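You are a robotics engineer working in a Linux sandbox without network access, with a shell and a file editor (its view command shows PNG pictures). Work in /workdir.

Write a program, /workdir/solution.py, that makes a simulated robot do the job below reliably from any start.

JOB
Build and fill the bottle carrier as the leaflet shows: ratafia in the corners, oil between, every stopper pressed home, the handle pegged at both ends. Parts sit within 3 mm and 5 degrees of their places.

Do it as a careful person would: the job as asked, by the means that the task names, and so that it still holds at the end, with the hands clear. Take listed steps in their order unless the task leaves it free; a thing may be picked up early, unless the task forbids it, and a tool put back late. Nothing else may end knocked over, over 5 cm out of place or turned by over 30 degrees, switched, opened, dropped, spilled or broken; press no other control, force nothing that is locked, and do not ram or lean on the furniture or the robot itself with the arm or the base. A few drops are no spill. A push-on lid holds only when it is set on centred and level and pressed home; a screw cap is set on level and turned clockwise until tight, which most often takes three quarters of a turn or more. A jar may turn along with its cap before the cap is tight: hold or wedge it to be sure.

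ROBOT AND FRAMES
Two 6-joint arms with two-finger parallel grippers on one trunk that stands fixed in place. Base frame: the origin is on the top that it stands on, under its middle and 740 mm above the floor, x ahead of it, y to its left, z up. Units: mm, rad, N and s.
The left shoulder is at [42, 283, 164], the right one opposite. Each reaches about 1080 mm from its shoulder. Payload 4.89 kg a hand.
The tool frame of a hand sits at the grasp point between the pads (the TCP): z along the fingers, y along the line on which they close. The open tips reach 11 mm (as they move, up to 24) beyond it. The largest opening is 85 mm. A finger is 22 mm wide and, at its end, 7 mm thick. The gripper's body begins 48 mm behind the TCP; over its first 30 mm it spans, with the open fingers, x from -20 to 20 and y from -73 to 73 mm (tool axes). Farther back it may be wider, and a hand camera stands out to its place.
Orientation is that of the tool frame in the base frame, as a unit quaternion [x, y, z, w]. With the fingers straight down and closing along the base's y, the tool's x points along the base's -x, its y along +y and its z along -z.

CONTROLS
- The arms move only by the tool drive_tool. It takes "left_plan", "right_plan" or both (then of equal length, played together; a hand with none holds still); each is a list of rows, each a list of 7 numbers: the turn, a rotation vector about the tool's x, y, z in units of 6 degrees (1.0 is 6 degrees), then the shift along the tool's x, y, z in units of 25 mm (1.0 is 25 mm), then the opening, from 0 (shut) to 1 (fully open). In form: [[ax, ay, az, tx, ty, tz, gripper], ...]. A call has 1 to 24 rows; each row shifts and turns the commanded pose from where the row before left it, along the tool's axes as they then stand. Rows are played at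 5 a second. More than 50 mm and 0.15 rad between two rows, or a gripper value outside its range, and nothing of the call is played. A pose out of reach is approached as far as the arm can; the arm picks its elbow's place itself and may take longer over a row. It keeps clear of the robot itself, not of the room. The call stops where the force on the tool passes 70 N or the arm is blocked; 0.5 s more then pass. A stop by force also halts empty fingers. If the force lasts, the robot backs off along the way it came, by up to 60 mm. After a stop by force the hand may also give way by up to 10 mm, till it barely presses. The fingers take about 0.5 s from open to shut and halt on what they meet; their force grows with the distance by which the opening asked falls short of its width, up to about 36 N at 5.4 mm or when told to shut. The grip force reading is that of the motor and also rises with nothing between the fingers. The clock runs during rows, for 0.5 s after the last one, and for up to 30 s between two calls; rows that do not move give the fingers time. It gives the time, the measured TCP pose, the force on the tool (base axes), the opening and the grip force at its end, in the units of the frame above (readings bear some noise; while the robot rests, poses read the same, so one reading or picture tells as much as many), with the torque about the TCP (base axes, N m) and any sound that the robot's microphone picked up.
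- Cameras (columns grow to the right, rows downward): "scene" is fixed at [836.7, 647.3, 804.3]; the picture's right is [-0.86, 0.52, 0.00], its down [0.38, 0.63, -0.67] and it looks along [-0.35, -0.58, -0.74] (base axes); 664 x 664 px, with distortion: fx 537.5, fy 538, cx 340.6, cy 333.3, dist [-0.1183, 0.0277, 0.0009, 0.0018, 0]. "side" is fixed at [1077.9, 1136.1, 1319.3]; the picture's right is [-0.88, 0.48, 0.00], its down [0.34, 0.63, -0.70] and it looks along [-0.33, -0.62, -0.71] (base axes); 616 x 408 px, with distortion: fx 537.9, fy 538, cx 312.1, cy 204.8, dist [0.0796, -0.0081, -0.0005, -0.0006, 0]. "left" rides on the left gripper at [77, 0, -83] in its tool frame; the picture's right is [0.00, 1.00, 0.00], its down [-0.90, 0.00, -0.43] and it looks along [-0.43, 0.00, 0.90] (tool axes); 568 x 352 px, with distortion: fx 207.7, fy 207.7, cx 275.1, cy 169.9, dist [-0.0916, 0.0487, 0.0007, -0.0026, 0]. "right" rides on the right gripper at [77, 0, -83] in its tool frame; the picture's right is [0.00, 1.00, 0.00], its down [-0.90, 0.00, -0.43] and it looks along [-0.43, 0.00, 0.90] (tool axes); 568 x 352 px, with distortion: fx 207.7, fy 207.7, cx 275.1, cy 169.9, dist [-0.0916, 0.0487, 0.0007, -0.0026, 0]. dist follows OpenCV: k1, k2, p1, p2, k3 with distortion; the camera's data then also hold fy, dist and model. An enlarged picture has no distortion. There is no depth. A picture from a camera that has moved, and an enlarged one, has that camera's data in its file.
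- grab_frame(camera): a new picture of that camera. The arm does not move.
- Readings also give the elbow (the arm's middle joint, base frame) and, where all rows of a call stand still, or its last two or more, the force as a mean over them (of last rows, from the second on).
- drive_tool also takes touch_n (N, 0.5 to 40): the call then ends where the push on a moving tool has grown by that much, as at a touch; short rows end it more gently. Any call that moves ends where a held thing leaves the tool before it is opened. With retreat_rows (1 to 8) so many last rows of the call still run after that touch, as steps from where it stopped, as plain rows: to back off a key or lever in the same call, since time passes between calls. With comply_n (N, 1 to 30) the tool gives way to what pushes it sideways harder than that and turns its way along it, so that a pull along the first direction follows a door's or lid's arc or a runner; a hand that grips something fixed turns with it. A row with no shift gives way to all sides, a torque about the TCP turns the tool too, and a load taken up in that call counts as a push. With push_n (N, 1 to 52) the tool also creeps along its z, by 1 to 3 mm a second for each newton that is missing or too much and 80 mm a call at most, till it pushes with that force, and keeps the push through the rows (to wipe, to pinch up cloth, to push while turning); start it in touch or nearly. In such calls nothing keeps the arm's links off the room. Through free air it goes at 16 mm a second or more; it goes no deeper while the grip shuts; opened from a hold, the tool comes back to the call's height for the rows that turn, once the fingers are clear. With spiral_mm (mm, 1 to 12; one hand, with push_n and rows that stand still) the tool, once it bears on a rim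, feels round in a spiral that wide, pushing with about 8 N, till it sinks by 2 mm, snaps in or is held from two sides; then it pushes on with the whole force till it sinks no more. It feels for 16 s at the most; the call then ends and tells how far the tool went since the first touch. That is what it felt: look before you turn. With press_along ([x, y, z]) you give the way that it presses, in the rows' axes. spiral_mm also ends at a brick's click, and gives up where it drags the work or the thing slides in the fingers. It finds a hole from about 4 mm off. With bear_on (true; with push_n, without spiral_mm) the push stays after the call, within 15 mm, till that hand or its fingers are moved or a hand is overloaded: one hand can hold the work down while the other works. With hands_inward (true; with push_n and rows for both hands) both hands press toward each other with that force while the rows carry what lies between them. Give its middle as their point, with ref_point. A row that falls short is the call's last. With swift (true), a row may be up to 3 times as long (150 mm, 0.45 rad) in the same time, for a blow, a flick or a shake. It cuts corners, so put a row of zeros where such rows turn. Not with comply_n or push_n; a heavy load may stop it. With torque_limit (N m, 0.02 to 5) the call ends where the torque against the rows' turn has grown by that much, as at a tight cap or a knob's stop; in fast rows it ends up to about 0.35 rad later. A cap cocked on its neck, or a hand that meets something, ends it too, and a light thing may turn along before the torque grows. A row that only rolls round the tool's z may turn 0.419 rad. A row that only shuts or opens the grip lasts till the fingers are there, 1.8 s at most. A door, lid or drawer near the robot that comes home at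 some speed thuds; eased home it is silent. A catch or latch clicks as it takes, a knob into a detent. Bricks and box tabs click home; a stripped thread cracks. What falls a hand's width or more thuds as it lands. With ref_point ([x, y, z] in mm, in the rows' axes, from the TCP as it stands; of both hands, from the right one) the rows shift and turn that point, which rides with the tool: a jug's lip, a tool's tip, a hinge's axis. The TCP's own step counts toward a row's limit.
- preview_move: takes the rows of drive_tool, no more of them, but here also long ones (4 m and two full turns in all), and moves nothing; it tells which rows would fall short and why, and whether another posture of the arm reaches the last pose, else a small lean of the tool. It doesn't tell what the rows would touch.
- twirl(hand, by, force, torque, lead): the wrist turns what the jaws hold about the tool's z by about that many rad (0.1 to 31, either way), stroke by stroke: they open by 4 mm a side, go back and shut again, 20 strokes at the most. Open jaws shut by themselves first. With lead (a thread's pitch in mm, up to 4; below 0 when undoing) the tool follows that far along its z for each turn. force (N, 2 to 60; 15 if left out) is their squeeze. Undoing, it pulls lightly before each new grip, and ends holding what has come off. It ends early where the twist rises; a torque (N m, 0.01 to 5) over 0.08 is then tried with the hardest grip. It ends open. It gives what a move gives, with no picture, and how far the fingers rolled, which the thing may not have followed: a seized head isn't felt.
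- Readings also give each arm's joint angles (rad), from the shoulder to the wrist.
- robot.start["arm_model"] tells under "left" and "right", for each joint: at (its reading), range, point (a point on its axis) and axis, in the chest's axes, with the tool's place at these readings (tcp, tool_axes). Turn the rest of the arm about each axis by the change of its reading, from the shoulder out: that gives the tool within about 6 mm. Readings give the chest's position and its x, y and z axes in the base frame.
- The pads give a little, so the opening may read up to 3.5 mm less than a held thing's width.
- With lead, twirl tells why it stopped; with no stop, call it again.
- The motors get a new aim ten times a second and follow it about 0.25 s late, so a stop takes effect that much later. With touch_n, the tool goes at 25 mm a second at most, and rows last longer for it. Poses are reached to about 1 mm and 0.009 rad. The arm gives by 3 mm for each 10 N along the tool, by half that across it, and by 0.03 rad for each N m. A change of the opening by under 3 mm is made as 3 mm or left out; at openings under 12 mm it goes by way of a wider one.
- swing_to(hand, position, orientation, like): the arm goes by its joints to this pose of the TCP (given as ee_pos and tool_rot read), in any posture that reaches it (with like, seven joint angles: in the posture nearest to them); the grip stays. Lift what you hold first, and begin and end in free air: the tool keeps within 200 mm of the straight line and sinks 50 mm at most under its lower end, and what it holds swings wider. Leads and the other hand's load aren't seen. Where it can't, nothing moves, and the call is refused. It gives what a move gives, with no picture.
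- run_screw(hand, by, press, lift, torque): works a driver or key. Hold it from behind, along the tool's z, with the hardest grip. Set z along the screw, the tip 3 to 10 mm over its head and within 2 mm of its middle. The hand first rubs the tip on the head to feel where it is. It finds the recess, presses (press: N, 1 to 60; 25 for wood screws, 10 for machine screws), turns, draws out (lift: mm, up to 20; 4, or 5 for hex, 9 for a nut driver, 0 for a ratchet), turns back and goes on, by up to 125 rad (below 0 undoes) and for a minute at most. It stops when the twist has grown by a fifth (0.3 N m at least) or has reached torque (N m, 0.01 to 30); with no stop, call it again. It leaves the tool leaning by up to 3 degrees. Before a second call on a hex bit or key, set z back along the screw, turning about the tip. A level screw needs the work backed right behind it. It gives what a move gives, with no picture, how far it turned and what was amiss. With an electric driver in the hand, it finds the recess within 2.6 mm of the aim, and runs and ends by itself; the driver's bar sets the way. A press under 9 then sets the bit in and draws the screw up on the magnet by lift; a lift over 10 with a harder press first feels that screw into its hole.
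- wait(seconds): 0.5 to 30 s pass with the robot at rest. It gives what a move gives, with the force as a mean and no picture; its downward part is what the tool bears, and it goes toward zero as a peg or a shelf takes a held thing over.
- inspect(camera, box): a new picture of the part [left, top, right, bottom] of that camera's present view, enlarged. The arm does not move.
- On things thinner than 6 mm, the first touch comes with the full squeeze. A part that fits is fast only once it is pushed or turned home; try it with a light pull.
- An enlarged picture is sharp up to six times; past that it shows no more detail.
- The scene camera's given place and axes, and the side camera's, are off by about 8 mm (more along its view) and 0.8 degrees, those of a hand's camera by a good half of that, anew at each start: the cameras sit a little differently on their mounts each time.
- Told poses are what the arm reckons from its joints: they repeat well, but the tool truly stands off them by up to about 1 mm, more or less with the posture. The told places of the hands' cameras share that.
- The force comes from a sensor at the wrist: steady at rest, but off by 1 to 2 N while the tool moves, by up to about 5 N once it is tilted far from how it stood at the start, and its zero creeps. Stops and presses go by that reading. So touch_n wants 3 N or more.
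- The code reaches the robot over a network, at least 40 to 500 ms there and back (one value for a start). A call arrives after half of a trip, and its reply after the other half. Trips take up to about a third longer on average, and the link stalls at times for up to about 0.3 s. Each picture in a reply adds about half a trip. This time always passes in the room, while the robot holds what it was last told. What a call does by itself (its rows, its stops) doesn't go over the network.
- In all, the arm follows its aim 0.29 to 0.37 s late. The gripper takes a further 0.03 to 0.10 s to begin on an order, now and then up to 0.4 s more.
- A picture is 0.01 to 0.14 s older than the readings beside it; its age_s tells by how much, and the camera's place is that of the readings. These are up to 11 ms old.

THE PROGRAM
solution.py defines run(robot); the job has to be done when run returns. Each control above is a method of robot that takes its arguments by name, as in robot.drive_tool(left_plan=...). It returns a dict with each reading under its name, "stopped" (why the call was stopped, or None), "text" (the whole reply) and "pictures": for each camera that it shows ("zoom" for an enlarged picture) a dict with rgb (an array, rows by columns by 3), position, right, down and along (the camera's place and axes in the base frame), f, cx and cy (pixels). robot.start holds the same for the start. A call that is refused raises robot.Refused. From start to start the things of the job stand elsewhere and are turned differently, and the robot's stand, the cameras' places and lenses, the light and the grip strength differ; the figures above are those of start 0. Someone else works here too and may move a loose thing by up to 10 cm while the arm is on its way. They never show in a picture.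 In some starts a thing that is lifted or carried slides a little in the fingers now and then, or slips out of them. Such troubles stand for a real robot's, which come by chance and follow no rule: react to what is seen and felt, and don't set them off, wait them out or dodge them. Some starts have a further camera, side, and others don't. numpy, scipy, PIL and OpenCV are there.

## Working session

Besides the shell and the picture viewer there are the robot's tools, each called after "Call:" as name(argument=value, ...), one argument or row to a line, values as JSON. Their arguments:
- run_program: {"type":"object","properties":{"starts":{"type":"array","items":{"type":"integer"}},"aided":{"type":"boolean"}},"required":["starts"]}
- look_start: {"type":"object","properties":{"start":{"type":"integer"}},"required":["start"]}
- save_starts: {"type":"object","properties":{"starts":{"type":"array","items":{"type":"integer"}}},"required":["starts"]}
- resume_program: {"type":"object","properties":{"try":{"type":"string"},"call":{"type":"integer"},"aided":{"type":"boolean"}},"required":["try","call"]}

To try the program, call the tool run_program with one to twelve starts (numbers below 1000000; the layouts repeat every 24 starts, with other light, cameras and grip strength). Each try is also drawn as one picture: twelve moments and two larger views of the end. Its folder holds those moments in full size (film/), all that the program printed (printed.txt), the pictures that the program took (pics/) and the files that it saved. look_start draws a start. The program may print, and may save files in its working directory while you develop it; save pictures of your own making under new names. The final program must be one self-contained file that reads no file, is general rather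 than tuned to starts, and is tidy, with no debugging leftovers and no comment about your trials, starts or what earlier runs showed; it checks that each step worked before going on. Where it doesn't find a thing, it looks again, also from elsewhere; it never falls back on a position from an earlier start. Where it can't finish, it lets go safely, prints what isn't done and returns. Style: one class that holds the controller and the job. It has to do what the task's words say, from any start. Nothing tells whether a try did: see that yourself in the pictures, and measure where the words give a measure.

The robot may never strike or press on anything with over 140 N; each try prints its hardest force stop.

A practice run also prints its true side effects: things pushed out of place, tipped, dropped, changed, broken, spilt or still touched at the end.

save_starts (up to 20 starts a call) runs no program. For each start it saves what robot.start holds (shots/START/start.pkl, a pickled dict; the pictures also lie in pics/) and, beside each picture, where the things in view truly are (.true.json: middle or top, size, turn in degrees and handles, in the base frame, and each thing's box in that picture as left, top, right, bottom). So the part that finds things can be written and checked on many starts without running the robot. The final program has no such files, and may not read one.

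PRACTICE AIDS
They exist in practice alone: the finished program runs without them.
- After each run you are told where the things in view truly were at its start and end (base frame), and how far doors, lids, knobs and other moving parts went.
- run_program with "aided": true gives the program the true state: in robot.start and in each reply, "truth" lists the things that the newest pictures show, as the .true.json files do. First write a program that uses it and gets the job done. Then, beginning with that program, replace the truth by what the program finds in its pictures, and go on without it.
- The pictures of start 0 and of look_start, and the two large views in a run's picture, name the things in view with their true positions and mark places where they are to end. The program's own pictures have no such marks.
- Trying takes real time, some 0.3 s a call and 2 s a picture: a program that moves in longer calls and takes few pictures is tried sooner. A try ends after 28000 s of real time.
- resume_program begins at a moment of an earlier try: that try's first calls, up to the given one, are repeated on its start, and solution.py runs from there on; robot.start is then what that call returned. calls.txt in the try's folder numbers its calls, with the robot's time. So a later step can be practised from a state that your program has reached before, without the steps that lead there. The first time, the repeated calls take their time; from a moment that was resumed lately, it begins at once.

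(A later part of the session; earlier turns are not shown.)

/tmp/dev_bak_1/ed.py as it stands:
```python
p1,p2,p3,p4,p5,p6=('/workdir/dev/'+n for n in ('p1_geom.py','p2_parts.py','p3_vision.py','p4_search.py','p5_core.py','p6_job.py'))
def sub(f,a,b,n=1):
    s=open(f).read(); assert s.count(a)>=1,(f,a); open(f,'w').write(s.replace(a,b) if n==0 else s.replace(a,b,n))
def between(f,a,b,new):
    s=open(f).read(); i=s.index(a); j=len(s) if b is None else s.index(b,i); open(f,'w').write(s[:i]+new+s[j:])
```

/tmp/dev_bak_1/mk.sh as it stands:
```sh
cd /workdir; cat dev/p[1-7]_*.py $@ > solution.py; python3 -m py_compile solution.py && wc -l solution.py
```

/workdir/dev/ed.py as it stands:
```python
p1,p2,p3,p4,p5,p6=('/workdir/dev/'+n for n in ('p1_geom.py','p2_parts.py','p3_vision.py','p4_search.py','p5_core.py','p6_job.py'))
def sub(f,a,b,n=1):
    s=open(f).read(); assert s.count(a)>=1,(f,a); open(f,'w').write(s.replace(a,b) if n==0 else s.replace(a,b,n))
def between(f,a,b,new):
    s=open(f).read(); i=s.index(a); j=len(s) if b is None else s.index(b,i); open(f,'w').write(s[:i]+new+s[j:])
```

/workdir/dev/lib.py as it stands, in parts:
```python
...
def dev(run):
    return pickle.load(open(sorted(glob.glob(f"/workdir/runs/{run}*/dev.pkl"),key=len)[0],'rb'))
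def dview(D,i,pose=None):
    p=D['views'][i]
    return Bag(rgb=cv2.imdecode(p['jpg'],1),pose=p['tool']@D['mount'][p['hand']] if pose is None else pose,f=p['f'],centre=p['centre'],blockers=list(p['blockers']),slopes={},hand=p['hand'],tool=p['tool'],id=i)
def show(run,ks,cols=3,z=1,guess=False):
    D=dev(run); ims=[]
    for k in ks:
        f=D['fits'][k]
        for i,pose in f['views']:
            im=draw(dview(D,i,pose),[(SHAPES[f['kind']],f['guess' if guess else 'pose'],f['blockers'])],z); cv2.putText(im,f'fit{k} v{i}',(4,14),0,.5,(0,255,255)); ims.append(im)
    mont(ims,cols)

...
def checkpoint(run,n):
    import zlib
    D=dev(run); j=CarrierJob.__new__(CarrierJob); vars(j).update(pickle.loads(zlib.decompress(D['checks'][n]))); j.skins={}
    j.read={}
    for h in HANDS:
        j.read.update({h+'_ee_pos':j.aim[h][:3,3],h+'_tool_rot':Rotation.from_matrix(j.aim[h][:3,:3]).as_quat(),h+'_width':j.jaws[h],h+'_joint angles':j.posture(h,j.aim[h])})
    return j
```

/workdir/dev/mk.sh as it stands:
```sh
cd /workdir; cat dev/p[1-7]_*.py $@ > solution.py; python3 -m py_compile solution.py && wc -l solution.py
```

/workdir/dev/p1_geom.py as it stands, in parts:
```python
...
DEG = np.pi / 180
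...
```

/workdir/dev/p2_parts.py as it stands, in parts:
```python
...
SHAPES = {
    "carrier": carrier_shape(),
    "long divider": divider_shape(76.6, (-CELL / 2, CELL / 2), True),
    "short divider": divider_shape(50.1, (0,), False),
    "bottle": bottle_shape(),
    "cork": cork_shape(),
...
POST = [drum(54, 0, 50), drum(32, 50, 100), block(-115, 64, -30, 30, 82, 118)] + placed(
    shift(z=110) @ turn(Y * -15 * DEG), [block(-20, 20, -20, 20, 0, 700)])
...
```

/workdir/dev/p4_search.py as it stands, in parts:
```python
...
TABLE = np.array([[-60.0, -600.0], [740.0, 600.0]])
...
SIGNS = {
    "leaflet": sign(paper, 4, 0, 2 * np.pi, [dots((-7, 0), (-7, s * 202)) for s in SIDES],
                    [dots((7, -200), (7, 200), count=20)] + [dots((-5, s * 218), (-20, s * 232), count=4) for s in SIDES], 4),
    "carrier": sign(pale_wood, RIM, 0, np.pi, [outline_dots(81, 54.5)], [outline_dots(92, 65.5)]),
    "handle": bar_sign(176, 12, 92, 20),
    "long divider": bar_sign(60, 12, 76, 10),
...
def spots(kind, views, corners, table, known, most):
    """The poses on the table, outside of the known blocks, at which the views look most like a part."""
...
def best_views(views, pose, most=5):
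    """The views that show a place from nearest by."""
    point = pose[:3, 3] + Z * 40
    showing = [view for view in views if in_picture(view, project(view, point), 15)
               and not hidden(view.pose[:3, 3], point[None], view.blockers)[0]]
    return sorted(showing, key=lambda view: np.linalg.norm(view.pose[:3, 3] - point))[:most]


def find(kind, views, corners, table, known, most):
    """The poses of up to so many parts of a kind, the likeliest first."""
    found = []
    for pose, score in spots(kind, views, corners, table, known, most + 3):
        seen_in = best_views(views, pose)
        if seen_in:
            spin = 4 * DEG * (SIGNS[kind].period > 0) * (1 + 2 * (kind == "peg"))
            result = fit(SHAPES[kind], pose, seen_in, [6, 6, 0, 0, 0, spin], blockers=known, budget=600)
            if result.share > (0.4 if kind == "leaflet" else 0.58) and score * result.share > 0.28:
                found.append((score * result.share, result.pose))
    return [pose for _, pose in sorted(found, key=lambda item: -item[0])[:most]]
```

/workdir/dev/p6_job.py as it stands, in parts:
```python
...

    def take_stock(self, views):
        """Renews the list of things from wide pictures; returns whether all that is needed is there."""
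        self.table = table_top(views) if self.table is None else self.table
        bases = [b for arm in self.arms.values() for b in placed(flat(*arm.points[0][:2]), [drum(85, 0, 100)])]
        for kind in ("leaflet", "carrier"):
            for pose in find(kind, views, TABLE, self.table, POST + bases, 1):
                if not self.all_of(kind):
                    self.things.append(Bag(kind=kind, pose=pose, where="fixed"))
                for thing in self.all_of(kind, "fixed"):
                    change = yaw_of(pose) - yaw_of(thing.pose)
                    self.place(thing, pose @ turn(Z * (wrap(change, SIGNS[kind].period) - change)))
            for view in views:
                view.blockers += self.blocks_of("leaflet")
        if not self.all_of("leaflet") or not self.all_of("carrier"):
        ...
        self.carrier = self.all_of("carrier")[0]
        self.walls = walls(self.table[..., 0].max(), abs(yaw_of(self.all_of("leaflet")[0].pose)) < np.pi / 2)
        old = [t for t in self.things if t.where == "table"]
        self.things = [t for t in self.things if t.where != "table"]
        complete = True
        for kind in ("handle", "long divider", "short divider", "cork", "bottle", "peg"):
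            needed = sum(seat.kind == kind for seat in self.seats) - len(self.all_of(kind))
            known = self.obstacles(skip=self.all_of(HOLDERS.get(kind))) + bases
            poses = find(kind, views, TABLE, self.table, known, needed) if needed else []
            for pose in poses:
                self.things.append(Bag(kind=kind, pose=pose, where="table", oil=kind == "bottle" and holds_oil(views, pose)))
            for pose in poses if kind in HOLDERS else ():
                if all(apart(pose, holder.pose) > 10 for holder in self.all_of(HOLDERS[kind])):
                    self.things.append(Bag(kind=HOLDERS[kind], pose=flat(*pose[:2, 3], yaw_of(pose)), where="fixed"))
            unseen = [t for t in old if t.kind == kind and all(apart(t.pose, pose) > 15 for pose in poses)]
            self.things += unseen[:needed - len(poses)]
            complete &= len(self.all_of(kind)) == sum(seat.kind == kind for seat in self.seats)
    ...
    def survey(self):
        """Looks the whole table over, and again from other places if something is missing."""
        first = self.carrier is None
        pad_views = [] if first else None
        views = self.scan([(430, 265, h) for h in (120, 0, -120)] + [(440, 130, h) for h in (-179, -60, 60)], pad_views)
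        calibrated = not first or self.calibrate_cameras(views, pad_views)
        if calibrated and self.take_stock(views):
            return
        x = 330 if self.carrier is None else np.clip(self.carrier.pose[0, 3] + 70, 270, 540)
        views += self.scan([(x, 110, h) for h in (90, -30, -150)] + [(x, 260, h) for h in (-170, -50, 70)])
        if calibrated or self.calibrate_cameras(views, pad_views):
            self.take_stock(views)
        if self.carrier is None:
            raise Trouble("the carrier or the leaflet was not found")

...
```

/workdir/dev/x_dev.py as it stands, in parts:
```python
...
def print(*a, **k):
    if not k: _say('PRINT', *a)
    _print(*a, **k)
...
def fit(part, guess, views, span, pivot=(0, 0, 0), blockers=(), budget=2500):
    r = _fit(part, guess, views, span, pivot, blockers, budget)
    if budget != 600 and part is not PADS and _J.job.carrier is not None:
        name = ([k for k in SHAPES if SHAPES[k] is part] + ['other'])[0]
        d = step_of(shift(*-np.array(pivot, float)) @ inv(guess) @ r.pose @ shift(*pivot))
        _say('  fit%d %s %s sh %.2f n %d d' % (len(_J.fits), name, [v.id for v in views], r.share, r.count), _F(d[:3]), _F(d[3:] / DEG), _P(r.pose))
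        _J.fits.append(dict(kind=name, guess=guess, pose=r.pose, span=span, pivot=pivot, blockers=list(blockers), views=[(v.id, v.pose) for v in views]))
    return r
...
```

```bash
cd /workdir; python3 - <<'E'
exec(open('/workdir/dev/ed.py').read())
between(p4,'def find(kind','THE_END_MARK','') if False else None
s=open(p4).read()
i=s.index('def find(kind')
s=s[:i]+'''def find(kind, views, corners, table, known, most, least):
    """The poses of up to so many parts of a kind that have at least that merit, the likeliest first."""
    found = []
    for pose, score in spots(kind, views, corners, table, known, most + 3):
        seen_in = best_views(views, pose)
        if seen_in:
            spin = 4 * DEG * (SIGNS[kind].period > 0) * (1 + 2 * (kind == "peg"))
            result = fit(SHAPES[kind], pose, seen_in, [6, 6, 0, 0, 0, spin], blockers=known, budget=600)
            found.append((score * (result.share * result.count / (result.count + 50 * result.share + 1)) ** 2, result.pose))
    return [pose for merit, pose in sorted(found, key=lambda item: -item[0])[:most] if merit > least]


'''
open(p4,'w').write(s)
sub(p6,'def take_stock(self, views):\n        """Renews the list of things from wide pictures; returns whether all that is needed is there."""','def take_stock(self, views, least):\n        """Renews the list of things from wide pictures, given the least merit of a find; returns whether all are there."""',1)
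sub(p6,'POST + bases, 1):','POST + bases, 1, 0.2):',1)
sub(p6,'known, needed) if needed','known, needed, least) if needed',1)
sub(p6,'if calibrated and self.take_stock(views):','if calibrated and self.take_stock(views, 0.2):',1)
sub(p6,'            self.take_stock(views)\n','            self.take_stock(views, 0.11)\n',1)
E
tail -c 300 dev/p4_search.py; head -c 200 dev/p5_core.py; sh dev/mk.sh dev/x_dev.py
```

```text
nd], pose, seen_in, [6, 6, 0, 0, 0, spin], blockers=known, budget=600)
            found.append((score * (result.share * result.count / (result.count + 50 * result.share + 1)) ** 2, result.pose))
    return [pose for merit, pose in sorted(found, key=lambda item: -item[0])[:most] if merit > least]


# ---------------------------------------------------------------- the controller and the job

OPEN = 85.0
HIGH = 430.0
AMPLE = 22.0
LIFT = 35.0
WIDE_BOX, PADS_BOX = (85, 0, 465, 235), (145, 150, 405,1883 solution.py
```

```bash
cd /workdir; python3 - <<'E'
exec(open('/workdir/dev/ed.py').read())
sub(p6,'for kind in ("leaflet", "carrier"):\n            for pose in find(kind, views, TABLE, self.table, POST + bases, 1, 0.2):','for kind, merit in (("leaflet", 0.15), ("carrier", 0.2)):\n            for pose in find(kind, views, TABLE, self.table, POST + bases, 1, merit):',1)
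E
sh dev/mk.sh dev/x_dev.py
```

```text
1883 solution.py
```

Call:
run_program(
  starts=[96,111,30,31,33,35,36,37,38,40,41,42],
)

```text
start 96: the program ran to its end; ended at 1215 s after 475 calls; force stops 0; side effects: none; picture: runs/037_start96/film.png
truly, at the start (base frame, mm): wooden bottle carrier middle [457.0, 30.0, 29.0], turned 80.0 degrees; long divider middle [364.0, -179.0, 37.0], turned 71.0 degrees; short divider middle [448.0, -209.0, 37.0], turned 71.0 degrees; short divider middle [406.0, -194.0, 37.0], turned 71.0 degrees; small ratafia bottle middle [586.0, -118.0, 63.0], turned 41.0 degrees; small oil bottle middle [594.0, -231.0, 63.0], turned 72.0 degrees; small ratafia bottle middle [538.0, -306.0, 63.0], turned 177.0 degrees; small ratafia bottle middle [525.0, 221.0, 63.0], turned 115.0 degrees; small oil bottle middle [497.0, 336.0, 63.0], turned -22.0 degrees; small ratafia bottle middle [600.0, 235.0, 63.0], turned 90.0 degrees; carrier handle middle [412.0, 441.0, 100.0], turned -178.0 degrees; handle peg middle [640.0, 25.0, 9.0], turned -91.0 degrees; handle peg middle [565.0, 114.0, 9.0], turned 103.0 degrees; cork stopper middle [418.0, 221.0, 21.0], turned 94.0 degrees; cork stopper middle [415.0, 269.0, 21.0], turned 94.0 degrees; cork stopper middle [412.0, 317.0, 21.0], turned 94.0 degrees
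truly, at the end (base frame, mm): wooden bottle carrier middle [437.0, 10.0, 29.0], turned 119.0 degrees; long divider middle [437.0, 10.0, 31.0], turned 119.0 degrees; short divider middle [425.0, 34.0, 31.0], turned 29.0 degrees; short divider middle [450.0, -13.0, 31.0], turned 29.0 degrees; small ratafia bottle middle [434.0, 69.0, 69.0], turned 40.0 degrees; small oil bottle middle [415.0, -3.0, 69.0], turned 102.0 degrees; small ratafia bottle middle [388.0, 45.0, 69.0], turned -153.0 degrees; small ratafia bottle middle [487.0, -23.0, 69.0], turned 55.0 degrees; small oil bottle middle [460.0, 22.0, 69.0], turned 65.0 degrees; small ratafia bottle middle [440.0, -49.0, 69.0], turned 149.0 degrees; carrier handle middle [412.0, 441.0, 100.0], turned -178.0 degrees; handle peg middle [640.0, 25.0, 9.0], turned -91.0 degrees; handle peg middle [565.0, 114.0, 9.0], turned 103.0 degrees; cork stopper middle [460.0, 22.0, 132.0], turned 123.0 degrees; cork stopper middle [415.0, 270.0, 21.0], turned 94.0 degrees; cork stopper middle [411.0, 317.0, 21.0], turned 94.0 degrees
Trouble: the bottle's mouth was not seen
Trouble: the bottle's mouth was not seen
Trouble: the bottle's mouth was not seen
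Trouble: the bottle's mouth was not seen
Not done: cork not in place; cork not in place; cork not in place; handle not in place; peg not in place; peg not in place

start 111: the simulator could not run this start; take another

start 30: the simulator could not run this start; take another

start 31: the simulator could not run this start; take another

start 33: the simulator could not run this start; take another

start 35: the program ran to its end; ended at 1482 s after 515 calls; force stops 0; side effects: none; picture: runs/037_start35/film.png
truly, at the start (base frame, mm): wooden bottle carrier middle [432.0, -25.0, 29.0], turned 93.0 degrees; long divider middle [349.0, -270.0, 37.0], turned 94.0 degrees; short divider middle [439.0, -265.0, 37.0], turned 94.0 degrees; short divider middle [394.0, -267.0, 37.0], turned 94.0 degrees; small ratafia bottle middle [645.0, -99.0, 63.0], turned 99.0 degrees; small oil bottle middle [609.0, -247.0, 63.0], turned 61.0 degrees; small ratafia bottle middle [501.0, -334.0, 63.0], turned 118.0 degrees; small ratafia bottle middle [528.0, 144.0, 63.0], turned 92.0 degrees; small oil bottle middle [512.0, 220.0, 63.0], turned -154.0 degrees; small ratafia bottle middle [620.0, 152.0, 63.0], turned -106.0 degrees; carrier handle middle [365.0, 389.0, 100.0], turned -178.0 degrees; handle peg middle [658.0, -28.0, 9.0], turned -65.0 degrees; handle peg middle [651.0, 71.0, 9.0], turned 58.0 degrees; cork stopper middle [406.0, 122.0, 21.0], turned 91.0 degrees; cork stopper middle [405.0, 170.0, 21.0], turned 91.0 degrees; cork stopper middle [404.0, 218.0, 21.0], turned 91.0 degrees
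truly, at the end (base frame, mm): wooden bottle carrier middle [431.0, -24.0, 29.0], turned 94.0 degrees; long divider middle [431.0, -24.0, 31.0], turned -86.0 degrees; short divider middle [432.0, -51.0, 31.0], turned 4.0 degrees; short divider middle [429.0, 3.0, 31.0], turned 4.0 degrees; small ratafia bottle middle [408.0, -79.0, 69.0], turned 134.0 degrees; small oil bottle middle [404.0, -26.0, 69.0], turned 106.0 degrees; small ratafia bottle middle [401.0, 27.0, 69.0], turned -179.0 degrees; small ratafia bottle middle [461.0, -75.0, 69.0], turned 28.0 degrees; small oil bottle middle [458.0, -23.0, 69.0], turned 180.0 degrees; small ratafia bottle middle [454.0, 31.0, 69.0], turned -103.0 degrees; carrier handle middle [431.0, -24.0, 100.0], turned 94.0 degrees; handle peg middle [437.0, -125.0, 35.0], turned -86.0 degrees; handle peg middle [424.0, 76.0, 35.0], turned 94.0 degrees; cork stopper middle [408.0, -79.0, 132.0], turned 95.0 degrees; cork stopper middle [401.0, 27.0, 132.0], turned 67.0 degrees; cork stopper middle [404.0, -26.0, 132.0], turned 98.0 degrees
Trouble: the bottle slipped out of the fingers
The carrier is built and filled.

start 36: the program did not end by itself; ended at 63 s after 33 calls; force stops 0; side effects: none; picture: runs/037_start36/film.png
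truly, at the start (base frame, mm): wooden bottle carrier middle [449.0, 38.0, 29.0], turned 109.0 degrees; long divider middle [364.0, -172.0, 37.0], turned 94.0 degrees; short divider middle [454.0, -165.0, 37.0], turned 94.0 degrees; short divider middle [409.0, -168.0, 37.0], turned 94.0 degrees; small ratafia bottle middle [606.0, -112.0, 63.0], turned 98.0 degrees; small oil bottle middle [510.0, -186.0, 63.0], turned 90.0 degrees; small ratafia bottle middle [460.0, -279.0, 63.0], turned 124.0 degrees; small ratafia bottle middle [478.0, 212.0, 63.0], turned 75.0 degrees; small oil bottle middle [510.0, 345.0, 63.0], turned 76.0 degrees; small ratafia bottle middle [649.0, 232.0, 63.0], turned -127.0 degrees; carrier handle middle [419.0, 441.0, 100.0], turned -168.0 degrees; handle peg middle [662.0, 8.0, 9.0], turned -121.0 degrees; handle peg middle [613.0, 72.0, 9.0], turned -139.0 degrees; cork stopper middle [380.0, 198.0, 21.0], turned 89.0 degrees; cork stopper middle [380.0, 246.0, 21.0], turned 89.0 degrees; cork stopper middle [381.0, 294.0, 21.0], turned 89.0 degrees
truly, at the end (base frame, mm): wooden bottle carrier middle [449.0, 38.0, 29.0], turned 109.0 degrees; long divider middle [364.0, -172.0, 37.0], turned 94.0 degrees; short divider middle [454.0, -165.0, 37.0], turned 94.0 degrees; short divider middle [409.0, -168.0, 37.0], turned 94.0 degrees; small ratafia bottle middle [606.0, -112.0, 63.0], turned 98.0 degrees; small oil bottle middle [510.0, -186.0, 63.0], turned 90.0 degrees; small ratafia bottle middle [460.0, -279.0, 63.0], turned 124.0 degrees; small ratafia bottle middle [478.0, 212.0, 63.0], turned 75.0 degrees; small oil bottle middle [510.0, 345.0, 63.0], turned 76.0 degrees; small ratafia bottle middle [649.0, 232.0,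 63.0], turned -127.0 degrees; carrier handle middle [419.0, 441.0, 100.0], turned -168.0 degrees; handle peg middle [662.0, 8.0, 9.0], turned -121.0 degrees; handle peg middle [613.0, 72.0, 9.0], turned -139.0 degrees; cork stopper middle [380.0, 198.0, 21.0], turned 89.0 degrees; cork stopper middle [380.0, 246.0, 21.0], turned 89.0 degrees; cork stopper middle [381.0, 294.0, 21.0], turned 89.0 degrees

start 37: the program ran to its end; ended at 1369 s after 504 calls; force stops 0; side effects: none; picture: runs/037_start37/film.png
truly, at the start (base frame, mm): wooden bottle carrier middle [412.0, 37.0, 29.0], turned 97.0 degrees; long divider middle [358.0, -172.0, 37.0], turned 61.0 degrees; short divider middle [437.0, -215.0, 37.0], turned 61.0 degrees; short divider middle [397.0, -193.0, 37.0], turned 61.0 degrees; small ratafia bottle middle [547.0, -101.0, 63.0], turned 88.0 degrees; small oil bottle middle [579.0, -201.0, 63.0], turned 80.0 degrees; small ratafia bottle middle [569.0, -299.0, 63.0], turned 69.0 degrees; small ratafia bottle middle [501.0, 197.0, 63.0], turned 100.0 degrees; small oil bottle middle [533.0, 336.0, 63.0], turned 104.0 degrees; small ratafia bottle middle [600.0, 283.0, 63.0], turned 83.0 degrees; carrier handle middle [334.0, 439.0, 100.0], turned -153.0 degrees; handle peg middle [525.0, 74.0, 9.0], turned -10.0 degrees; handle peg middle [601.0, 36.0, 9.0], turned 100.0 degrees; cork stopper middle [399.0, 189.0, 21.0], turned 82.0 degrees; cork stopper middle [406.0, 237.0, 21.0], turned 82.0 degrees; cork stopper middle [413.0, 284.0, 21.0], turned 82.0 degrees
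truly, at the end (base frame, mm): wooden bottle carrier middle [414.0, 37.0, 29.0], turned 98.0 degrees; long divider middle [414.0, 37.0, 31.0], turned 98.0 degrees; short divider middle [411.0, 64.0, 31.0], turned 7.0 degrees; short divider middle [417.0, 11.0, 31.0], turned 7.0 degrees; small ratafia bottle middle [394.0, -19.0, 69.0], turned 126.0 degrees; small oil bottle middle [440.0, 41.0, 69.0], turned 117.0 degrees; small ratafia bottle middle [447.0, -12.0, 69.0], turned 78.0 degrees; small ratafia bottle middle [433.0, 93.0, 69.0], turned 18.0 degrees; small oil bottle middle [388.0, 34.0, 69.0], turned 84.0 degrees; small ratafia bottle middle [380.0, 86.0, 69.0], turned 30.0 degrees; carrier handle middle [414.0, 37.0, 100.0], turned 98.0 degrees; handle peg middle [426.0, -62.0, 35.0], turned -82.0 degrees; handle peg middle [400.0, 136.0, 35.0], turned 98.0 degrees; cork stopper middle [447.0, -12.0, 132.0], turned 0.0 degrees; cork stopper middle [433.0, 93.0, 132.0], turned 0.0 degrees; cork stopper middle [388.0, 34.0, 132.0], turned 0.0 degrees
The carrier is built and filled.

start 38: the program ran to its end; ended at 1316 s after 482 calls; force stops 0; side effects: none; picture: runs/037_start38/film.png
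truly, at the start (base frame, mm): wooden bottle carrier middle [465.0, -20.0, 29.0], turned 86.0 degrees; long divider middle [339.0, -273.0, 37.0], turned 94.0 degrees; short divider middle [429.0, -267.0, 37.0], turned 94.0 degrees; short divider middle [384.0, -270.0, 37.0], turned 94.0 degrees; small ratafia bottle middle [598.0, -176.0, 63.0], turned 72.0 degrees; small oil bottle middle [612.0, -258.0, 63.0], turned 67.0 degrees; small ratafia bottle middle [505.0, -341.0, 63.0], turned -2.0 degrees; small ratafia bottle middle [650.0, 49.0, 63.0], turned -145.0 degrees; small oil bottle middle [492.0, 260.0, 63.0], turned 78.0 degrees; small ratafia bottle middle [610.0, 231.0, 63.0], turned 104.0 degrees; carrier handle middle [557.0, 379.0, 100.0], turned 177.0 degrees; handle peg middle [569.0, -49.0, 9.0], turned 103.0 degrees; handle peg middle [566.0, 71.0, 9.0], turned 98.0 degrees; cork stopper middle [396.0, 182.0, 21.0], turned 86.0 degrees; cork stopper middle [400.0, 230.0, 21.0], turned 86.0 degrees; cork stopper middle [403.0, 278.0, 21.0], turned 86.0 degrees
truly, at the end (base frame, mm): wooden bottle carrier middle [466.0, -18.0, 29.0], turned 86.0 degrees; long divider middle [466.0, -18.0, 31.0], turned -94.0 degrees; short divider middle [468.0, 9.0, 31.0], turned -4.0 degrees; short divider middle [464.0, -44.0, 31.0], turned -4.0 degrees; small ratafia bottle middle [435.0, -69.0, 69.0], turned 127.0 degrees; small oil bottle middle [440.0, -16.0, 69.0], turned 94.0 degrees; small ratafia bottle middle [498.0, 33.0, 69.0], turned -6.0 degrees; small ratafia bottle middle [489.0, -73.0, 69.0], turned -118.0 degrees; small oil bottle middle [492.0, -20.0, 69.0], turned 43.0 degrees; small ratafia bottle middle [444.0, 36.0, 69.0], turned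 42.0 degrees; carrier handle middle [466.0, -18.0, 100.0], turned 86.0 degrees; handle peg middle [459.0, -118.0, 35.0], turned -95.0 degrees; handle peg middle [474.0, 83.0, 35.0], turned 85.0 degrees; cork stopper middle [498.0, 33.0, 132.0], turned 52.0 degrees; cork stopper middle [444.0, 36.0, 132.0], turned -8.0 degrees; cork stopper middle [492.0, -20.0, 132.0], turned 51.0 degrees
The carrier is built and filled.

start 40: the program ran to its end; ended at 1237 s after 490 calls; force stops 0; side effects: none; picture: runs/037_start40/film.png
truly, at the start (base frame, mm): wooden bottle carrier middle [444.0, 62.0, 29.0], turned 93.0 degrees; long divider middle [393.0, -205.0, 37.0], turned 69.0 degrees; short divider middle [477.0, -238.0, 37.0], turned 69.0 degrees; short divider middle [435.0, -222.0, 37.0], turned 69.0 degrees; small ratafia bottle middle [524.0, -92.0, 63.0], turned 80.0 degrees; small oil bottle middle [653.0, -77.0, 63.0], turned 98.0 degrees; small ratafia bottle middle [611.0, -208.0, 63.0], turned 80.0 degrees; small ratafia bottle middle [485.0, 226.0, 63.0], turned 102.0 degrees; small oil bottle middle [550.0, 333.0, 63.0], turned 72.0 degrees; small ratafia bottle middle [642.0, 267.0, 63.0], turned 118.0 degrees; carrier handle middle [482.0, 470.0, 100.0], turned -168.0 degrees; handle peg middle [579.0, -8.0, 9.0], turned -163.0 degrees; handle peg middle [602.0, 46.0, 9.0], turned 133.0 degrees; cork stopper middle [352.0, 222.0, 21.0], turned 88.0 degrees; cork stopper middle [354.0, 270.0, 21.0], turned 88.0 degrees; cork stopper middle [356.0, 318.0, 21.0], turned 88.0 degrees
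truly, at the end (base frame, mm): wooden bottle carrier middle [441.0, 64.0, 29.0], turned 93.0 degrees; long divider middle [442.0, 64.0, 31.0], turned 93.0 degrees; short divider middle [440.0, 91.0, 31.0], turned 3.0 degrees; short divider middle [443.0, 38.0, 31.0], turned 3.0 degrees; small ratafia bottle middle [419.0, 11.0, 69.0], turned 114.0 degrees; small oil bottle middle [468.0, 66.0, 69.0], turned 101.0 degrees; small ratafia bottle middle [471.0, 12.0, 69.0], turned 113.0 degrees; small ratafia bottle middle [465.0, 119.0, 69.0], turned 105.0 degrees; small oil bottle middle [416.0, 62.0, 69.0], turned 45.0 degrees; small ratafia bottle middle [413.0, 116.0, 69.0], turned 61.0 degrees; carrier handle middle [441.0, 64.0, 100.0], turned 93.0 degrees; handle peg middle [435.0, 164.0, 35.0], turned 94.0 degrees; handle peg middle [447.0, -36.0, 35.0], turned -87.0 degrees; cork stopper middle [419.0, 11.0, 132.0], turned 61.0 degrees; cork stopper middle [416.0, 62.0, 132.0], turned 1.0 degrees; cork stopper middle [468.0, 66.0, 132.0], turned 31.0 degrees
The carrier is built and filled.

start 41: the program ran to its end; ended at 1244 s after 497 calls; force stops 0; side effects: none; picture: runs/037_start41/film.png
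truly, at the start (base frame, mm): wooden bottle carrier middle [381.0, -17.0, 29.0], turned 102.0 degrees; long divider middle [329.0, -278.0, 37.0], turned 107.0 degrees; short divider middle [415.0, -253.0, 37.0], turned 107.0 degrees; short divider middle [372.0, -266.0, 37.0], turned 107.0 degrees; small ratafia bottle middle [558.0, -157.0, 63.0], turned 88.0 degrees; small oil bottle middle [596.0, -241.0, 63.0], turned 53.0 degrees; small ratafia bottle middle [491.0, -301.0, 63.0], turned 81.0 degrees; small ratafia bottle middle [431.0, 153.0, 63.0], turned 117.0 degrees; small oil bottle middle [471.0, 276.0, 63.0], turned 119.0 degrees; small ratafia bottle middle [595.0, 179.0, 63.0], turned 93.0 degrees; carrier handle middle [370.0, 392.0, 100.0], turned -170.0 degrees; handle peg middle [516.0, -37.0, 9.0], turned -107.0 degrees; handle peg middle [549.0, 113.0, 9.0], turned -174.0 degrees; cork stopper middle [310.0, 190.0, 21.0], turned 61.0 degrees; cork stopper middle [333.0, 232.0, 21.0], turned 61.0 degrees; cork stopper middle [356.0, 274.0, 21.0], turned 61.0 degrees
truly, at the end (base frame, mm): wooden bottle carrier middle [360.0, 24.0, 29.0], turned 102.0 degrees; long divider middle [360.0, 24.0, 31.0], turned -78.0 degrees; short divider middle [366.0, -2.0, 31.0], turned 12.0 degrees; short divider middle [354.0, 50.0, 31.0], turned 12.0 degrees; small ratafia bottle middle [346.0, -33.0, 69.0], turned 70.0 degrees; small oil bottle middle [387.0, 30.0, 69.0], turned 65.0 degrees; small ratafia bottle middle [397.0, -22.0, 69.0], turned -148.0 degrees; small ratafia bottle middle [375.0, 83.0, 69.0], turned 158.0 degrees; small oil bottle middle [336.0, 18.0, 69.0], turned 70.0 degrees; small ratafia bottle middle [324.0, 71.0, 69.0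], turned 45.0 degrees; carrier handle middle [360.0, 24.0, 100.0], turned 102.0 degrees; handle peg middle [340.0, 122.0, 35.0], turned 102.0 degrees; handle peg middle [382.0, -74.0, 35.0], turned -78.0 degrees; cork stopper middle [397.0, -22.0, 132.0], turned 43.0 degrees; cork stopper middle [346.0, -33.0, 132.0], turned -16.0 degrees; cork stopper middle [336.0, 18.0, 132.0], turned 14.0 degrees
The carrier is built and filled.

start 42: the program ran to its end; ended at 1606 s after 549 calls; force stops 0; side effects: none; picture: runs/037_start42/film.png
truly, at the start (base frame, mm): wooden bottle carrier middle [447.0, -127.0, 29.0], turned 87.0 degrees; long divider middle [337.0, -389.0, 37.0], turned 83.0 degrees; short divider middle [426.0, -399.0, 37.0], turned 83.0 degrees; short divider middle [382.0, -394.0, 37.0], turned 83.0 degrees; small ratafia bottle middle [651.0, -176.0, 63.0], turned -150.0 degrees; small oil bottle middle [554.0, -305.0, 63.0], turned 100.0 degrees; small ratafia bottle middle [590.0, -463.0, 63.0], turned -88.0 degrees; small ratafia bottle middle [488.0, 20.0, 63.0], turned 75.0 degrees; small oil bottle middle [520.0, 147.0, 63.0], turned 111.0 degrees; small ratafia bottle middle [635.0, -1.0, 63.0], turned 99.0 degrees; carrier handle middle [511.0, 261.0, 100.0], turned 177.0 degrees; handle peg middle [574.0, -243.0, 9.0], turned 4.0 degrees; handle peg middle [568.0, -89.0, 9.0], turned 109.0 degrees; cork stopper middle [404.0, 43.0, 21.0], turned 86.0 degrees; cork stopper middle [407.0, 91.0, 21.0], turned 86.0 degrees; cork stopper middle [411.0, 139.0, 21.0], turned 86.0 degrees
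truly, at the end (base frame, mm): wooden bottle carrier middle [446.0, -127.0, 29.0], turned 89.0 degrees; long divider middle [446.0, -127.0, 31.0], turned -91.0 degrees; short divider middle [447.0, -100.0, 31.0], turned 179.0 degrees; short divider middle [446.0, -154.0, 31.0], turned -2.0 degrees; small ratafia bottle middle [422.0, -74.0, 69.0], turned -91.0 degrees; small oil bottle middle [420.0, -127.0, 69.0], turned 129.0 degrees; small ratafia bottle middle [471.0, -181.0, 69.0], turned 143.0 degrees; small ratafia bottle middle [419.0, -180.0, 69.0], turned 103.0 degrees; small oil bottle middle [473.0, -128.0, 69.0], turned 112.0 degrees; small ratafia bottle middle [474.0, -75.0, 69.0], turned 68.0 degrees; carrier handle middle [446.0, -128.0, 100.0], turned 89.0 degrees; handle peg middle [444.0, -227.0, 35.0], turned -91.0 degrees; handle peg middle [448.0, -27.0, 35.0], turned 89.0 degrees; cork stopper middle [422.0, -74.0, 132.0], turned 145.0 degrees; cork stopper middle [474.0, -75.0, 132.0], turned 85.0 degrees; cork stopper middle [420.0, -127.0, 132.0], turned -6.0 degrees
The carrier is built and filled.
```

```bash
cd /workdir; ls runs | grep 037; ls -la runs/037_start36; cat runs/037_start36/printed.txt | tail; tail -3 runs/037_start36/calls.txt | cut -c1-200; tail -3 runs/037_start36/log.txt | cut -c1-300; free -m; dmesg 2>/dev/null | tail -5; cat /sys/fs/cgroup/memory.events 2>/dev/null; cat /sys/fs/cgroup/memory.peak /sys/fs/cgroup/memory.max 2>/dev/null; df -h /workdir | tail -1
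```

```text
037_start111
037_start30
037_start31
037_start33
037_start35
037_start36
037_start37
037_start38
037_start40
037_start41
037_start42
037_start96
total 1172
drwxr-xr-x  4 agent agent    4096 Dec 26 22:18 .
drwxr-xr-x 94 agent agent    4096 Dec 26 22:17 ..
-rw-r--r--  1 agent agent     626 Jan  1  1970 calls.txt
drwxr-xr-x  2 agent agent    4096 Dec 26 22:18 film
-rw-r--r--  1 agent agent 1075567 Jan  1  1970 film.png
-rw-r--r--  1 agent agent    1133 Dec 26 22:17 log.txt
drwxr-xr-x  2 agent agent    4096 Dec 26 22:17 pics
-rw-r--r--  1 agent agent       0 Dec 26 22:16 printed.txt
-rw-r--r--  1 agent agent   97731 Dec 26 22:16 solution.py
31 60.1 s drive_tool
32 60.2 s inspect
33 63.4 s drive_tool
  50.7 #27   drive right {} w 85.0 -> 85.2 (440.1 -130.1 430.0|-1.1 t0.2) F [-0.7 0.7 -0.7]  
  55.4 #29   drive right {} w 85.0 -> 85.2 (440.1 -130.3 429.6|-119.9 t0.1) F [-0.7 0.4 -0.4]  
  60.1 #31   drive right {} w 85.0 -> 85.2 (440.2 -130.4 430.0|120.0 t0.0) F [-0.4 0.2 -0.6]  
               total        used        free      shared  buff/cache   available
Mem:            3984         351        3439          13         421        3632
Swap:              0           0           0
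/dev/vda        252G  3.5G   78G   5% /
```

```bash
cd /workdir; grep -B14 -A12 "slipped" runs/037_start35/log.txt | cut -c1-260 | head -50; echo; grep -B7 "mouth was not" runs/037_start96/log.txt | cut -c1-200 | head -40
```

```text
 282.3 #102   fit26 short divider [37, 38] sh 0.93 n 366 d [-0.6 0.1 -0.3] [-0.0 -0.7 0.0] (431.4 -51.0 65.0|3.6 t0.8)
 296.3 #107   settle [0.0 0.0 -0.2][0.1 0.0 -0.0][0.1 0.0 0.2] [-0.53 0.60 0.06] [0.14 0.14 -0.25]
 298.8 #108   drive right {'touch_n': 4} w None -> 4.7 (456.2 -49.9 103.6|-176.4 t0.6) F [-0.8 0.1 -0.5]  
 302.9 #109   drive right {'touch_n': 6} w None -> 4.7 (455.8 -49.6 57.1|-176.3 t0.6) F [-1.1 0.4 0.9] stopped in row 14 (right hand): TO 
 302.9 #109   slide_in True short 0.60
 304.9 #110   drive right {} w 17 -> 16.8 (455.8 -49.6 57.1|-176.3 t0.6) F [-0.9 0.5 0.1]  
 308.0 #111 CHECK
 308.0 #111 PICK right bottle (608.5 -246.8 0.0|0.0 t0.0) heading -0 tilt 0 cpu 75
 318.9 #113   drive right {} w 42 -> 42.1 (455.6 -49.2 126.9|-176.4 t0.6) F [-0.5 0.3 -1.4]  
 324.6 #115   fit27 bottle [39] sh 0.86 n 175 d [0.1 0.1 0.0] [0.0 0.0 0.0] (608.5 -246.7 0.0|0.0 t0.0)
 330.0 #117   settle  [0.26 -0.19 0.52] [-0.00 -0.34 -0.11]
 332.7 #118   drive right {'touch_n': 6} w None -> 42.1 (608.8 -246.5 124.1|179.9 t0.3) F [-0.5 0.6 0.5]  
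 332.7 #118   settle  [0.26 -0.19 0.12] [-0.00 -0.34 -0.11]
 334.7 #119   drive right {} w 0 -> 25.0 (608.7 -246.6 124.1|179.9 t0.3) F [-1.0 0.0 0.5]  
 337.1 #120 PRINT Trouble: the bottle slipped out of the fingers
 337.1 #120 CHECK
 349.1 #123   drive left {} w 85.0 -> 85.0 (429.2 264.8 429.2|-60.0 t0.2) F [-0.7 0.1 0.1]  
 355.1 #125   drive left {} w 85.0 -> 85.0 (429.3 264.8 428.9|179.9 t0.4) F [-0.1 0.2 0.4]  
 361.2 #127   drive left {} w 85.0 -> 85.0 (429.3 264.6 429.3|59.9 t0.1) F [-0.3 0.6 0.0]  
 365.8 #129   drive left {} w 85.0 -> 85.0 (440.0 129.7 429.2|1.3 t0.3) F [0.0 0.8 -0.4]  
 371.7 #131   drive left {} w 85.0 -> 85.0 (440.0 129.9 428.9|119.9 t0.1) F [-0.7 0.9 -0.1]  
 377.9 #133   drive left {} w 85.0 -> 85.0 (440.1 130.0 429.3|-120.0 t0.3) F [-0.9 0.5 -0.8]  
 387.7 #136   drive right {} w 85.0 -> 85.0 (429.7 -265.1 429.9|60.1 t0.2) F [-1.0 -0.6 -0.2]  
 394.0 #138   drive right {} w 85.0 -> 85.0 (429.5 -265.0 429.6|-179.9 t0.2) F [-0.9 0.3 -0.1]  
 400.0 #140   drive right {} w 85.0 -> 85.0 (429.5 -264.8 428.9|-60.0 t0.1) F [-0.7 0.2 -0.4]  
 404.7 #142   drive right {} w 85.0 -> 85.0 (440.7 -130.3 429.4|-1.1 t0.3) F [-0.4 -0.1 -0.2]  
 410.6 #144   drive right {} w 85.0 -> 85.0 (440.5 -129.9 429.1|-120.1 t0.1) F [-0.7 0.3 -0.1]  

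 814.5 #342   drive left {'touch_n': 6} w None -> 38.0 (366.3 305.4 46.3|100.2 t21.9) F [0.1 -1.0 -0.1]  
 814.5 #342   settle  [-0.04 -0.06 0.04] [-0.07 0.06 0.15]
 816.2 #343   drive left {} w 0 -> 26.8 (366.3 305.4 46.3|100.2 t21.9) F [0.4 -1.1 -0.1]  
 818.4 #344 CHECK
 829.3 #347   fit79 cork [78] sh 0.96 n 95 d [1.3 -0.1 -0.1] [0.0 0.6 -0.0] (434.8 69.7 166.4|69.2 t0.5)
 829.3 #347   fit80 cork [78] sh 0.96 n 95 d [1.3 -0.1 -0.1] [0.0 0.6 -0.0] (434.8 69.7 166.4|69.2 t0.5)
 829.3 #347   fit81 other [78] sh 0.61 n 17 d [1.0 0.4 0.0] [0.0 0.0 0.0] (435.1 69.5 6.0|0.0 t0.0)
 829.3 #347 PRINT Trouble: the bottle's mouth was not seen
--
 856.6 #357   drive right {} w 85.0 -> 85.2 (440.5 -130.3 429.2|-119.9 t0.0) F [-0.4 0.1 -0.1]  
 862.0 #359   drive right {} w 85.0 -> 85.2 (440.2 -130.3 428.7|120.1 t0.3) F [-0.5 -0.7 0.8]  
 865.9 #361 STOCK True leafle(278.8 86.6 0.0|6.5 t0.0) carrie(437.2 9.7 0.0|119.2 t0.0) handle(412.9 441.1 12.0|1.7 t0.0) cork(415.9 270.0 6.0|0.0 t0.0) cork(412.8 318.0 6.0|0.0 t0.0) peg(638.8 14.9 9
 865.9 #361 CHECK
 874.7 #363   fit82 cork [85] sh 0.96 n 95 d [-0.4 -0.1 0.1] [-0.0 -0.1 -0.0] (434.0 68.9 166.9|69.4 t0.0)
 874.7 #363   fit83 cork [85] sh 0.96 n 95 d [-0.4 -0.1 0.1] [-0.0 -0.1 0.0] (434.0 68.9 166.9|69.4 t0.0)
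 874.7 #363   fit84 other [85] sh 0.73 n 16 d [1.0 0.3 0.0] [0.0 0.0 0.0] (435.1 69.4 6.0|0.0 t0.0)
 874.7 #363 PRINT Trouble: the bottle's mouth was not seen
--
1023.6 #406   drive left {'touch_n': 6} w None -> 38.4 (364.0 304.5 46.1|99.9 t21.8) F [0.4 -1.9 0.3]  
1023.6 #406   settle  [-0.07 -0.10 -0.19] [0.05 0.16 -0.08]
1025.2 #407   drive left {} w 0 -> 26.8 (363.9 304.5 46.1|99.9 t21.8) F [0.2 -1.7 0.2]  
1027.5 #408 CHECK
1036.6 #411   fit87 cork [100] sh 0.96 n 96 d [0.9 -0.7 -0.3] [-0.0 0.5 0.0] (435.3 70.7 166.7|68.6 t0.4)
1036.6 #411   fit88 cork [100] sh 0.96 n 96 d [1.0 -0.7 -0.3] [-0.0 0.5 -0.0] (435.3 70.7 166.7|68.6 t0.5)
1036.6 #411   fit89 other [100] sh 0.76 n 25 d [0.2 0.0 0.0] [0.0 0.0 0.0] (435.2 69.7 6.0|0.0 t0.0)
1036.6 #411 PRINT Trouble: the bottle's mouth was not seen
--
1162.8 #455   drive left {'touch_n': 6} w None -> 38.4 (364.7 304.2 46.5|100.0 t22.0) F [-0.2 -1.7 0.5]  
1162.8 #455   settle  [-0.19 -0.11 0.19] [-0.20 0.05 -0.04]
1164.5 #456   drive left {} w 0 -> 26.4 (364.7 304.2 46.5|100.0 t22.0) F [-0.2 -1.6 0.7]  
1166.7 #457 CHECK
1175.8 #460   fit92 cork [115] sh 0.96 n 95 d [0.6 -0.1 -0.3] [0.0 0.4 0.0] (435.0 70.5 166.8|68.9 t0.3)
1175.8 #460   fit93 cork [115] sh 0.96 n 95 d [0.6 -0.1 -0.4] [0.0 0.4 -0.0] (435.0 70.5 166.7|68.9 t0.3)
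1175.8 #460   fit94 other [115] sh 0.72 n 23 d [0.2 -0.3 0.0] [0.0 0.0 0.0] (435.0 69.5 6.0|0.0 t0.0)
1175.8 #460 PRINT Trouble: the bottle's mouth was not seen
```

```bash
cd /workdir; cat dev/show.py | head -20; grep -E "fit[0-9]+ other" runs/037_start96/log.txt | cut -c1-120 | sed -n 5,14p; python3 dev/show.py 037_start96 76 81 89 c=3 z=1; for r in 111 30; do ls -la runs/037_start$r; done
```

```text
exec(open('/workdir/dev/lib.py').read())
ks=[int(a) for a in sys.argv[2:] if a.isdigit()]
o=dict(a.split('=') for a in sys.argv[2:] if '=' in a)
if 'raw' in o:
    D=dev(sys.argv[1]); mont([draw(dview(D,i),[],float(o.get('z',1))) for i in ks],int(o.get('c',3)))
else: show(sys.argv[1],ks,int(o.get('c',3)),float(o.get('z',1)),'guess' in o)
 546.6 #235   fit59 other [65] sh 0.98 n 94 d [-0.1 0.2 0.0] [0.0 0.0 0.0] (439.5 -49.3 6.0|0.0 t0.0)
 593.8 #255   fit65 other [70] sh 1.00 n 96 d [0.2 0.7 0.0] [0.0 0.0 0.0] (486.5 -23.1 6.0|0.0 t0.0)
 640.2 #273   fit69 other [72] sh 0.79 n 72 d [0.7 0.4 0.0] [0.0 0.0 0.0] (415.2 -2.7 6.0|0.0 t0.0)
 703.6 #300   fit73 other [74] sh 0.86 n 77 d [0.8 0.5 0.0] [0.0 0.0 0.0] (460.5 22.7 6.0|0.0 t0.0)
 775.1 #326   fit77 other [76] sh 0.84 n 75 d [0.7 0.3 0.0] [0.0 0.0 0.0] (388.4 44.6 6.0|0.0 t0.0)
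 829.3 #347   fit81 other [78] sh 0.61 n 17 d [1.0 0.4 0.0] [0.0 0.0 0.0] (435.1 69.5 6.0|0.0 t0.0)
 874.7 #363   fit84 other [85] sh 0.73 n 16 d [1.0 0.3 0.0] [0.0 0.0 0.0] (435.1 69.4 6.0|0.0 t0.0)
1036.6 #411   fit89 other [100] sh 0.76 n 25 d [0.2 0.0 0.0] [0.0 0.0 0.0] (435.2 69.7 6.0|0.0 t0.0)
1175.8 #460   fit94 other [115] sh 0.72 n 23 d [0.2 -0.3 0.0] [0.0 0.0 0.0] (435.0 69.5 6.0|0.0 t0.0)
total 116
drwxr-xr-x  4 agent agent  4096 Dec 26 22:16 .
drwxr-xr-x 94 agent agent  4096 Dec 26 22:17 ..
drwxr-xr-x  2 agent agent  4096 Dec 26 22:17 .link
-rw-r--r--  1 agent agent  1128 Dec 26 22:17 log.txt
drwxr-xr-x  2 agent agent  4096 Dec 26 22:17 pics
-rw-r--r--  1 agent agent     0 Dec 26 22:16 printed.txt
-rw-r--r--  1 agent agent 97731 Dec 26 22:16 solution.py
total 116
drwxr-xr-x  4 agent agent  4096 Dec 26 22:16 .
drwxr-xr-x 94 agent agent  4096 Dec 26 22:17 ..
drwxr-xr-x  2 agent agent  4096 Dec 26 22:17 .link
-rw-r--r--  1 agent agent  1136 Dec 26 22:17 log.txt
drwxr-xr-x  2 agent agent  4096 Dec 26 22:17 pics
-rw-r--r--  1 agent agent     0 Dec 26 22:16 printed.txt
-rw-r--r--  1 agent agent 97731 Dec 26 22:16 solution.pyTraceback (most recent call last):
  File "/workdir/dev/show.py", line 6, in <module>
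    else: show(sys.argv[1],ks,int(o.get('c',3)),float(o.get('z',1)),'guess' in o)
          ~~~~^^^^^^^^^^^^^^^^^^^^^^^^^^^^^^^^^^^^^^^^^^^^^^^^^^^^^^^^^^^^^^^^^^^
  File "<string>", line 40, in show
KeyError: 'other'
```

```bash
cd /workdir; sed -i "s/SHAPES\[f\['kind'\]\],f\['guess'/SHAPES.get(f['kind'],MOUTH),f['guess'/" dev/lib.py; python3 dev/show.py 037_start96 77 81 89 c=3 z=1; tail -1 runs/037_start111/log.txt runs/037_start30/log.txt | cut -c1-150
```

```text
tail: option used in invalid context -- 1
```

View /tmp/m.png

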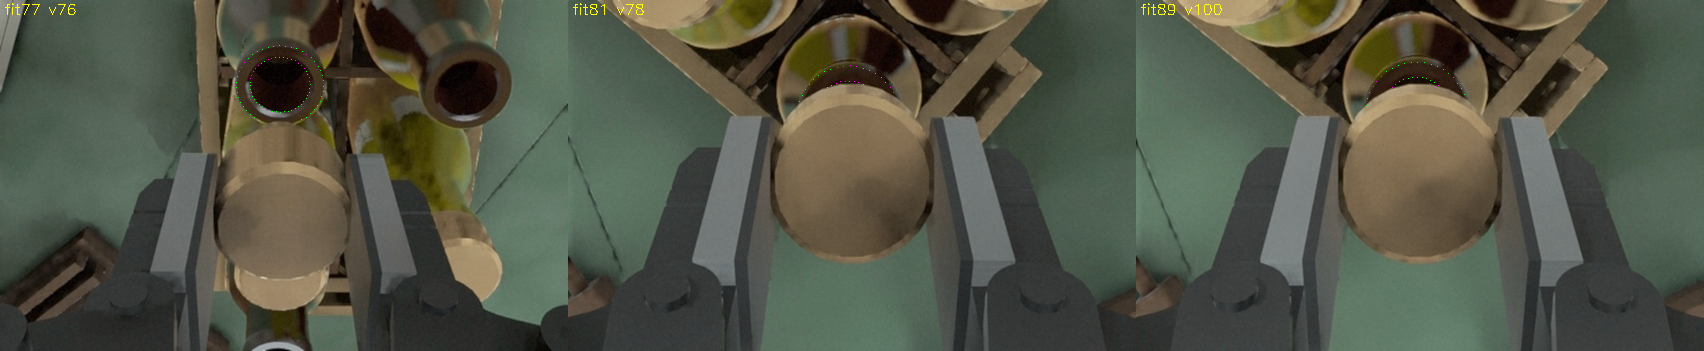

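```bash
cd /workdir; for r in 111 30; do tail -n1 runs/037_start$r/log.txt | cut -c1-100; done; cat > /tmp/b5.py <<'E'
exec(open('/workdir/dev/lib.py').read())
import resource
rss=lambda: resource.getrusage(resource.RUSAGE_SELF).ru_maxrss//1024
run='036_start87'; D=dev(run); j=checkpoint(run,273); print('base',rss())
V=[dview(D,i) for i,p in D['views'].items() if p['call']<=60 and p['f']<400]
j.things=[]; j.carrier=None; j.table=None
for W in (V[:12],V):
    t=time.process_time(); ok=j.take_stock(W,0.2); print(ok,len(j.things),'rss',rss(),'cpu %.1f'%(time.process_time()-t),'slopes',sum(len(v.slopes) for v in V))
print([(t.kind[:5],t.pose[:2,3].round(1).tolist()) for t in j.things if t.kind in('bottle','peg')])
E
python3 /tmp/b5.py
```

```text
  58.8 #31   drive right {} w 85.0 -> 85.2 (440.1 -129.5 430.4|120.3 t0.0) F [-0.5 -0.2 0.3]  
  58.5 #31   drive right {} w 85.0 -> 85.0 (439.8 -129.5 428.8|120.3 t0.3) F [-0.1 -0.5 0.1]  
base 138
False 28 rss 528 cpu 19.0 slopes 12
True 30 rss 843 cpu 26.0 slopes 24
[('bottl', [166.5, 336.2]), ('bottl', [141.8, -238.2]), ('bottl', [140.5, 145.9]), ('bottl', [167.5, -138.8]), ('bottl', [20.3, -181.9]), ('bottl', [61.3, 180.6]), ('peg', [77.5, 48.6]), ('peg', [85.9, -120.0])]
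```

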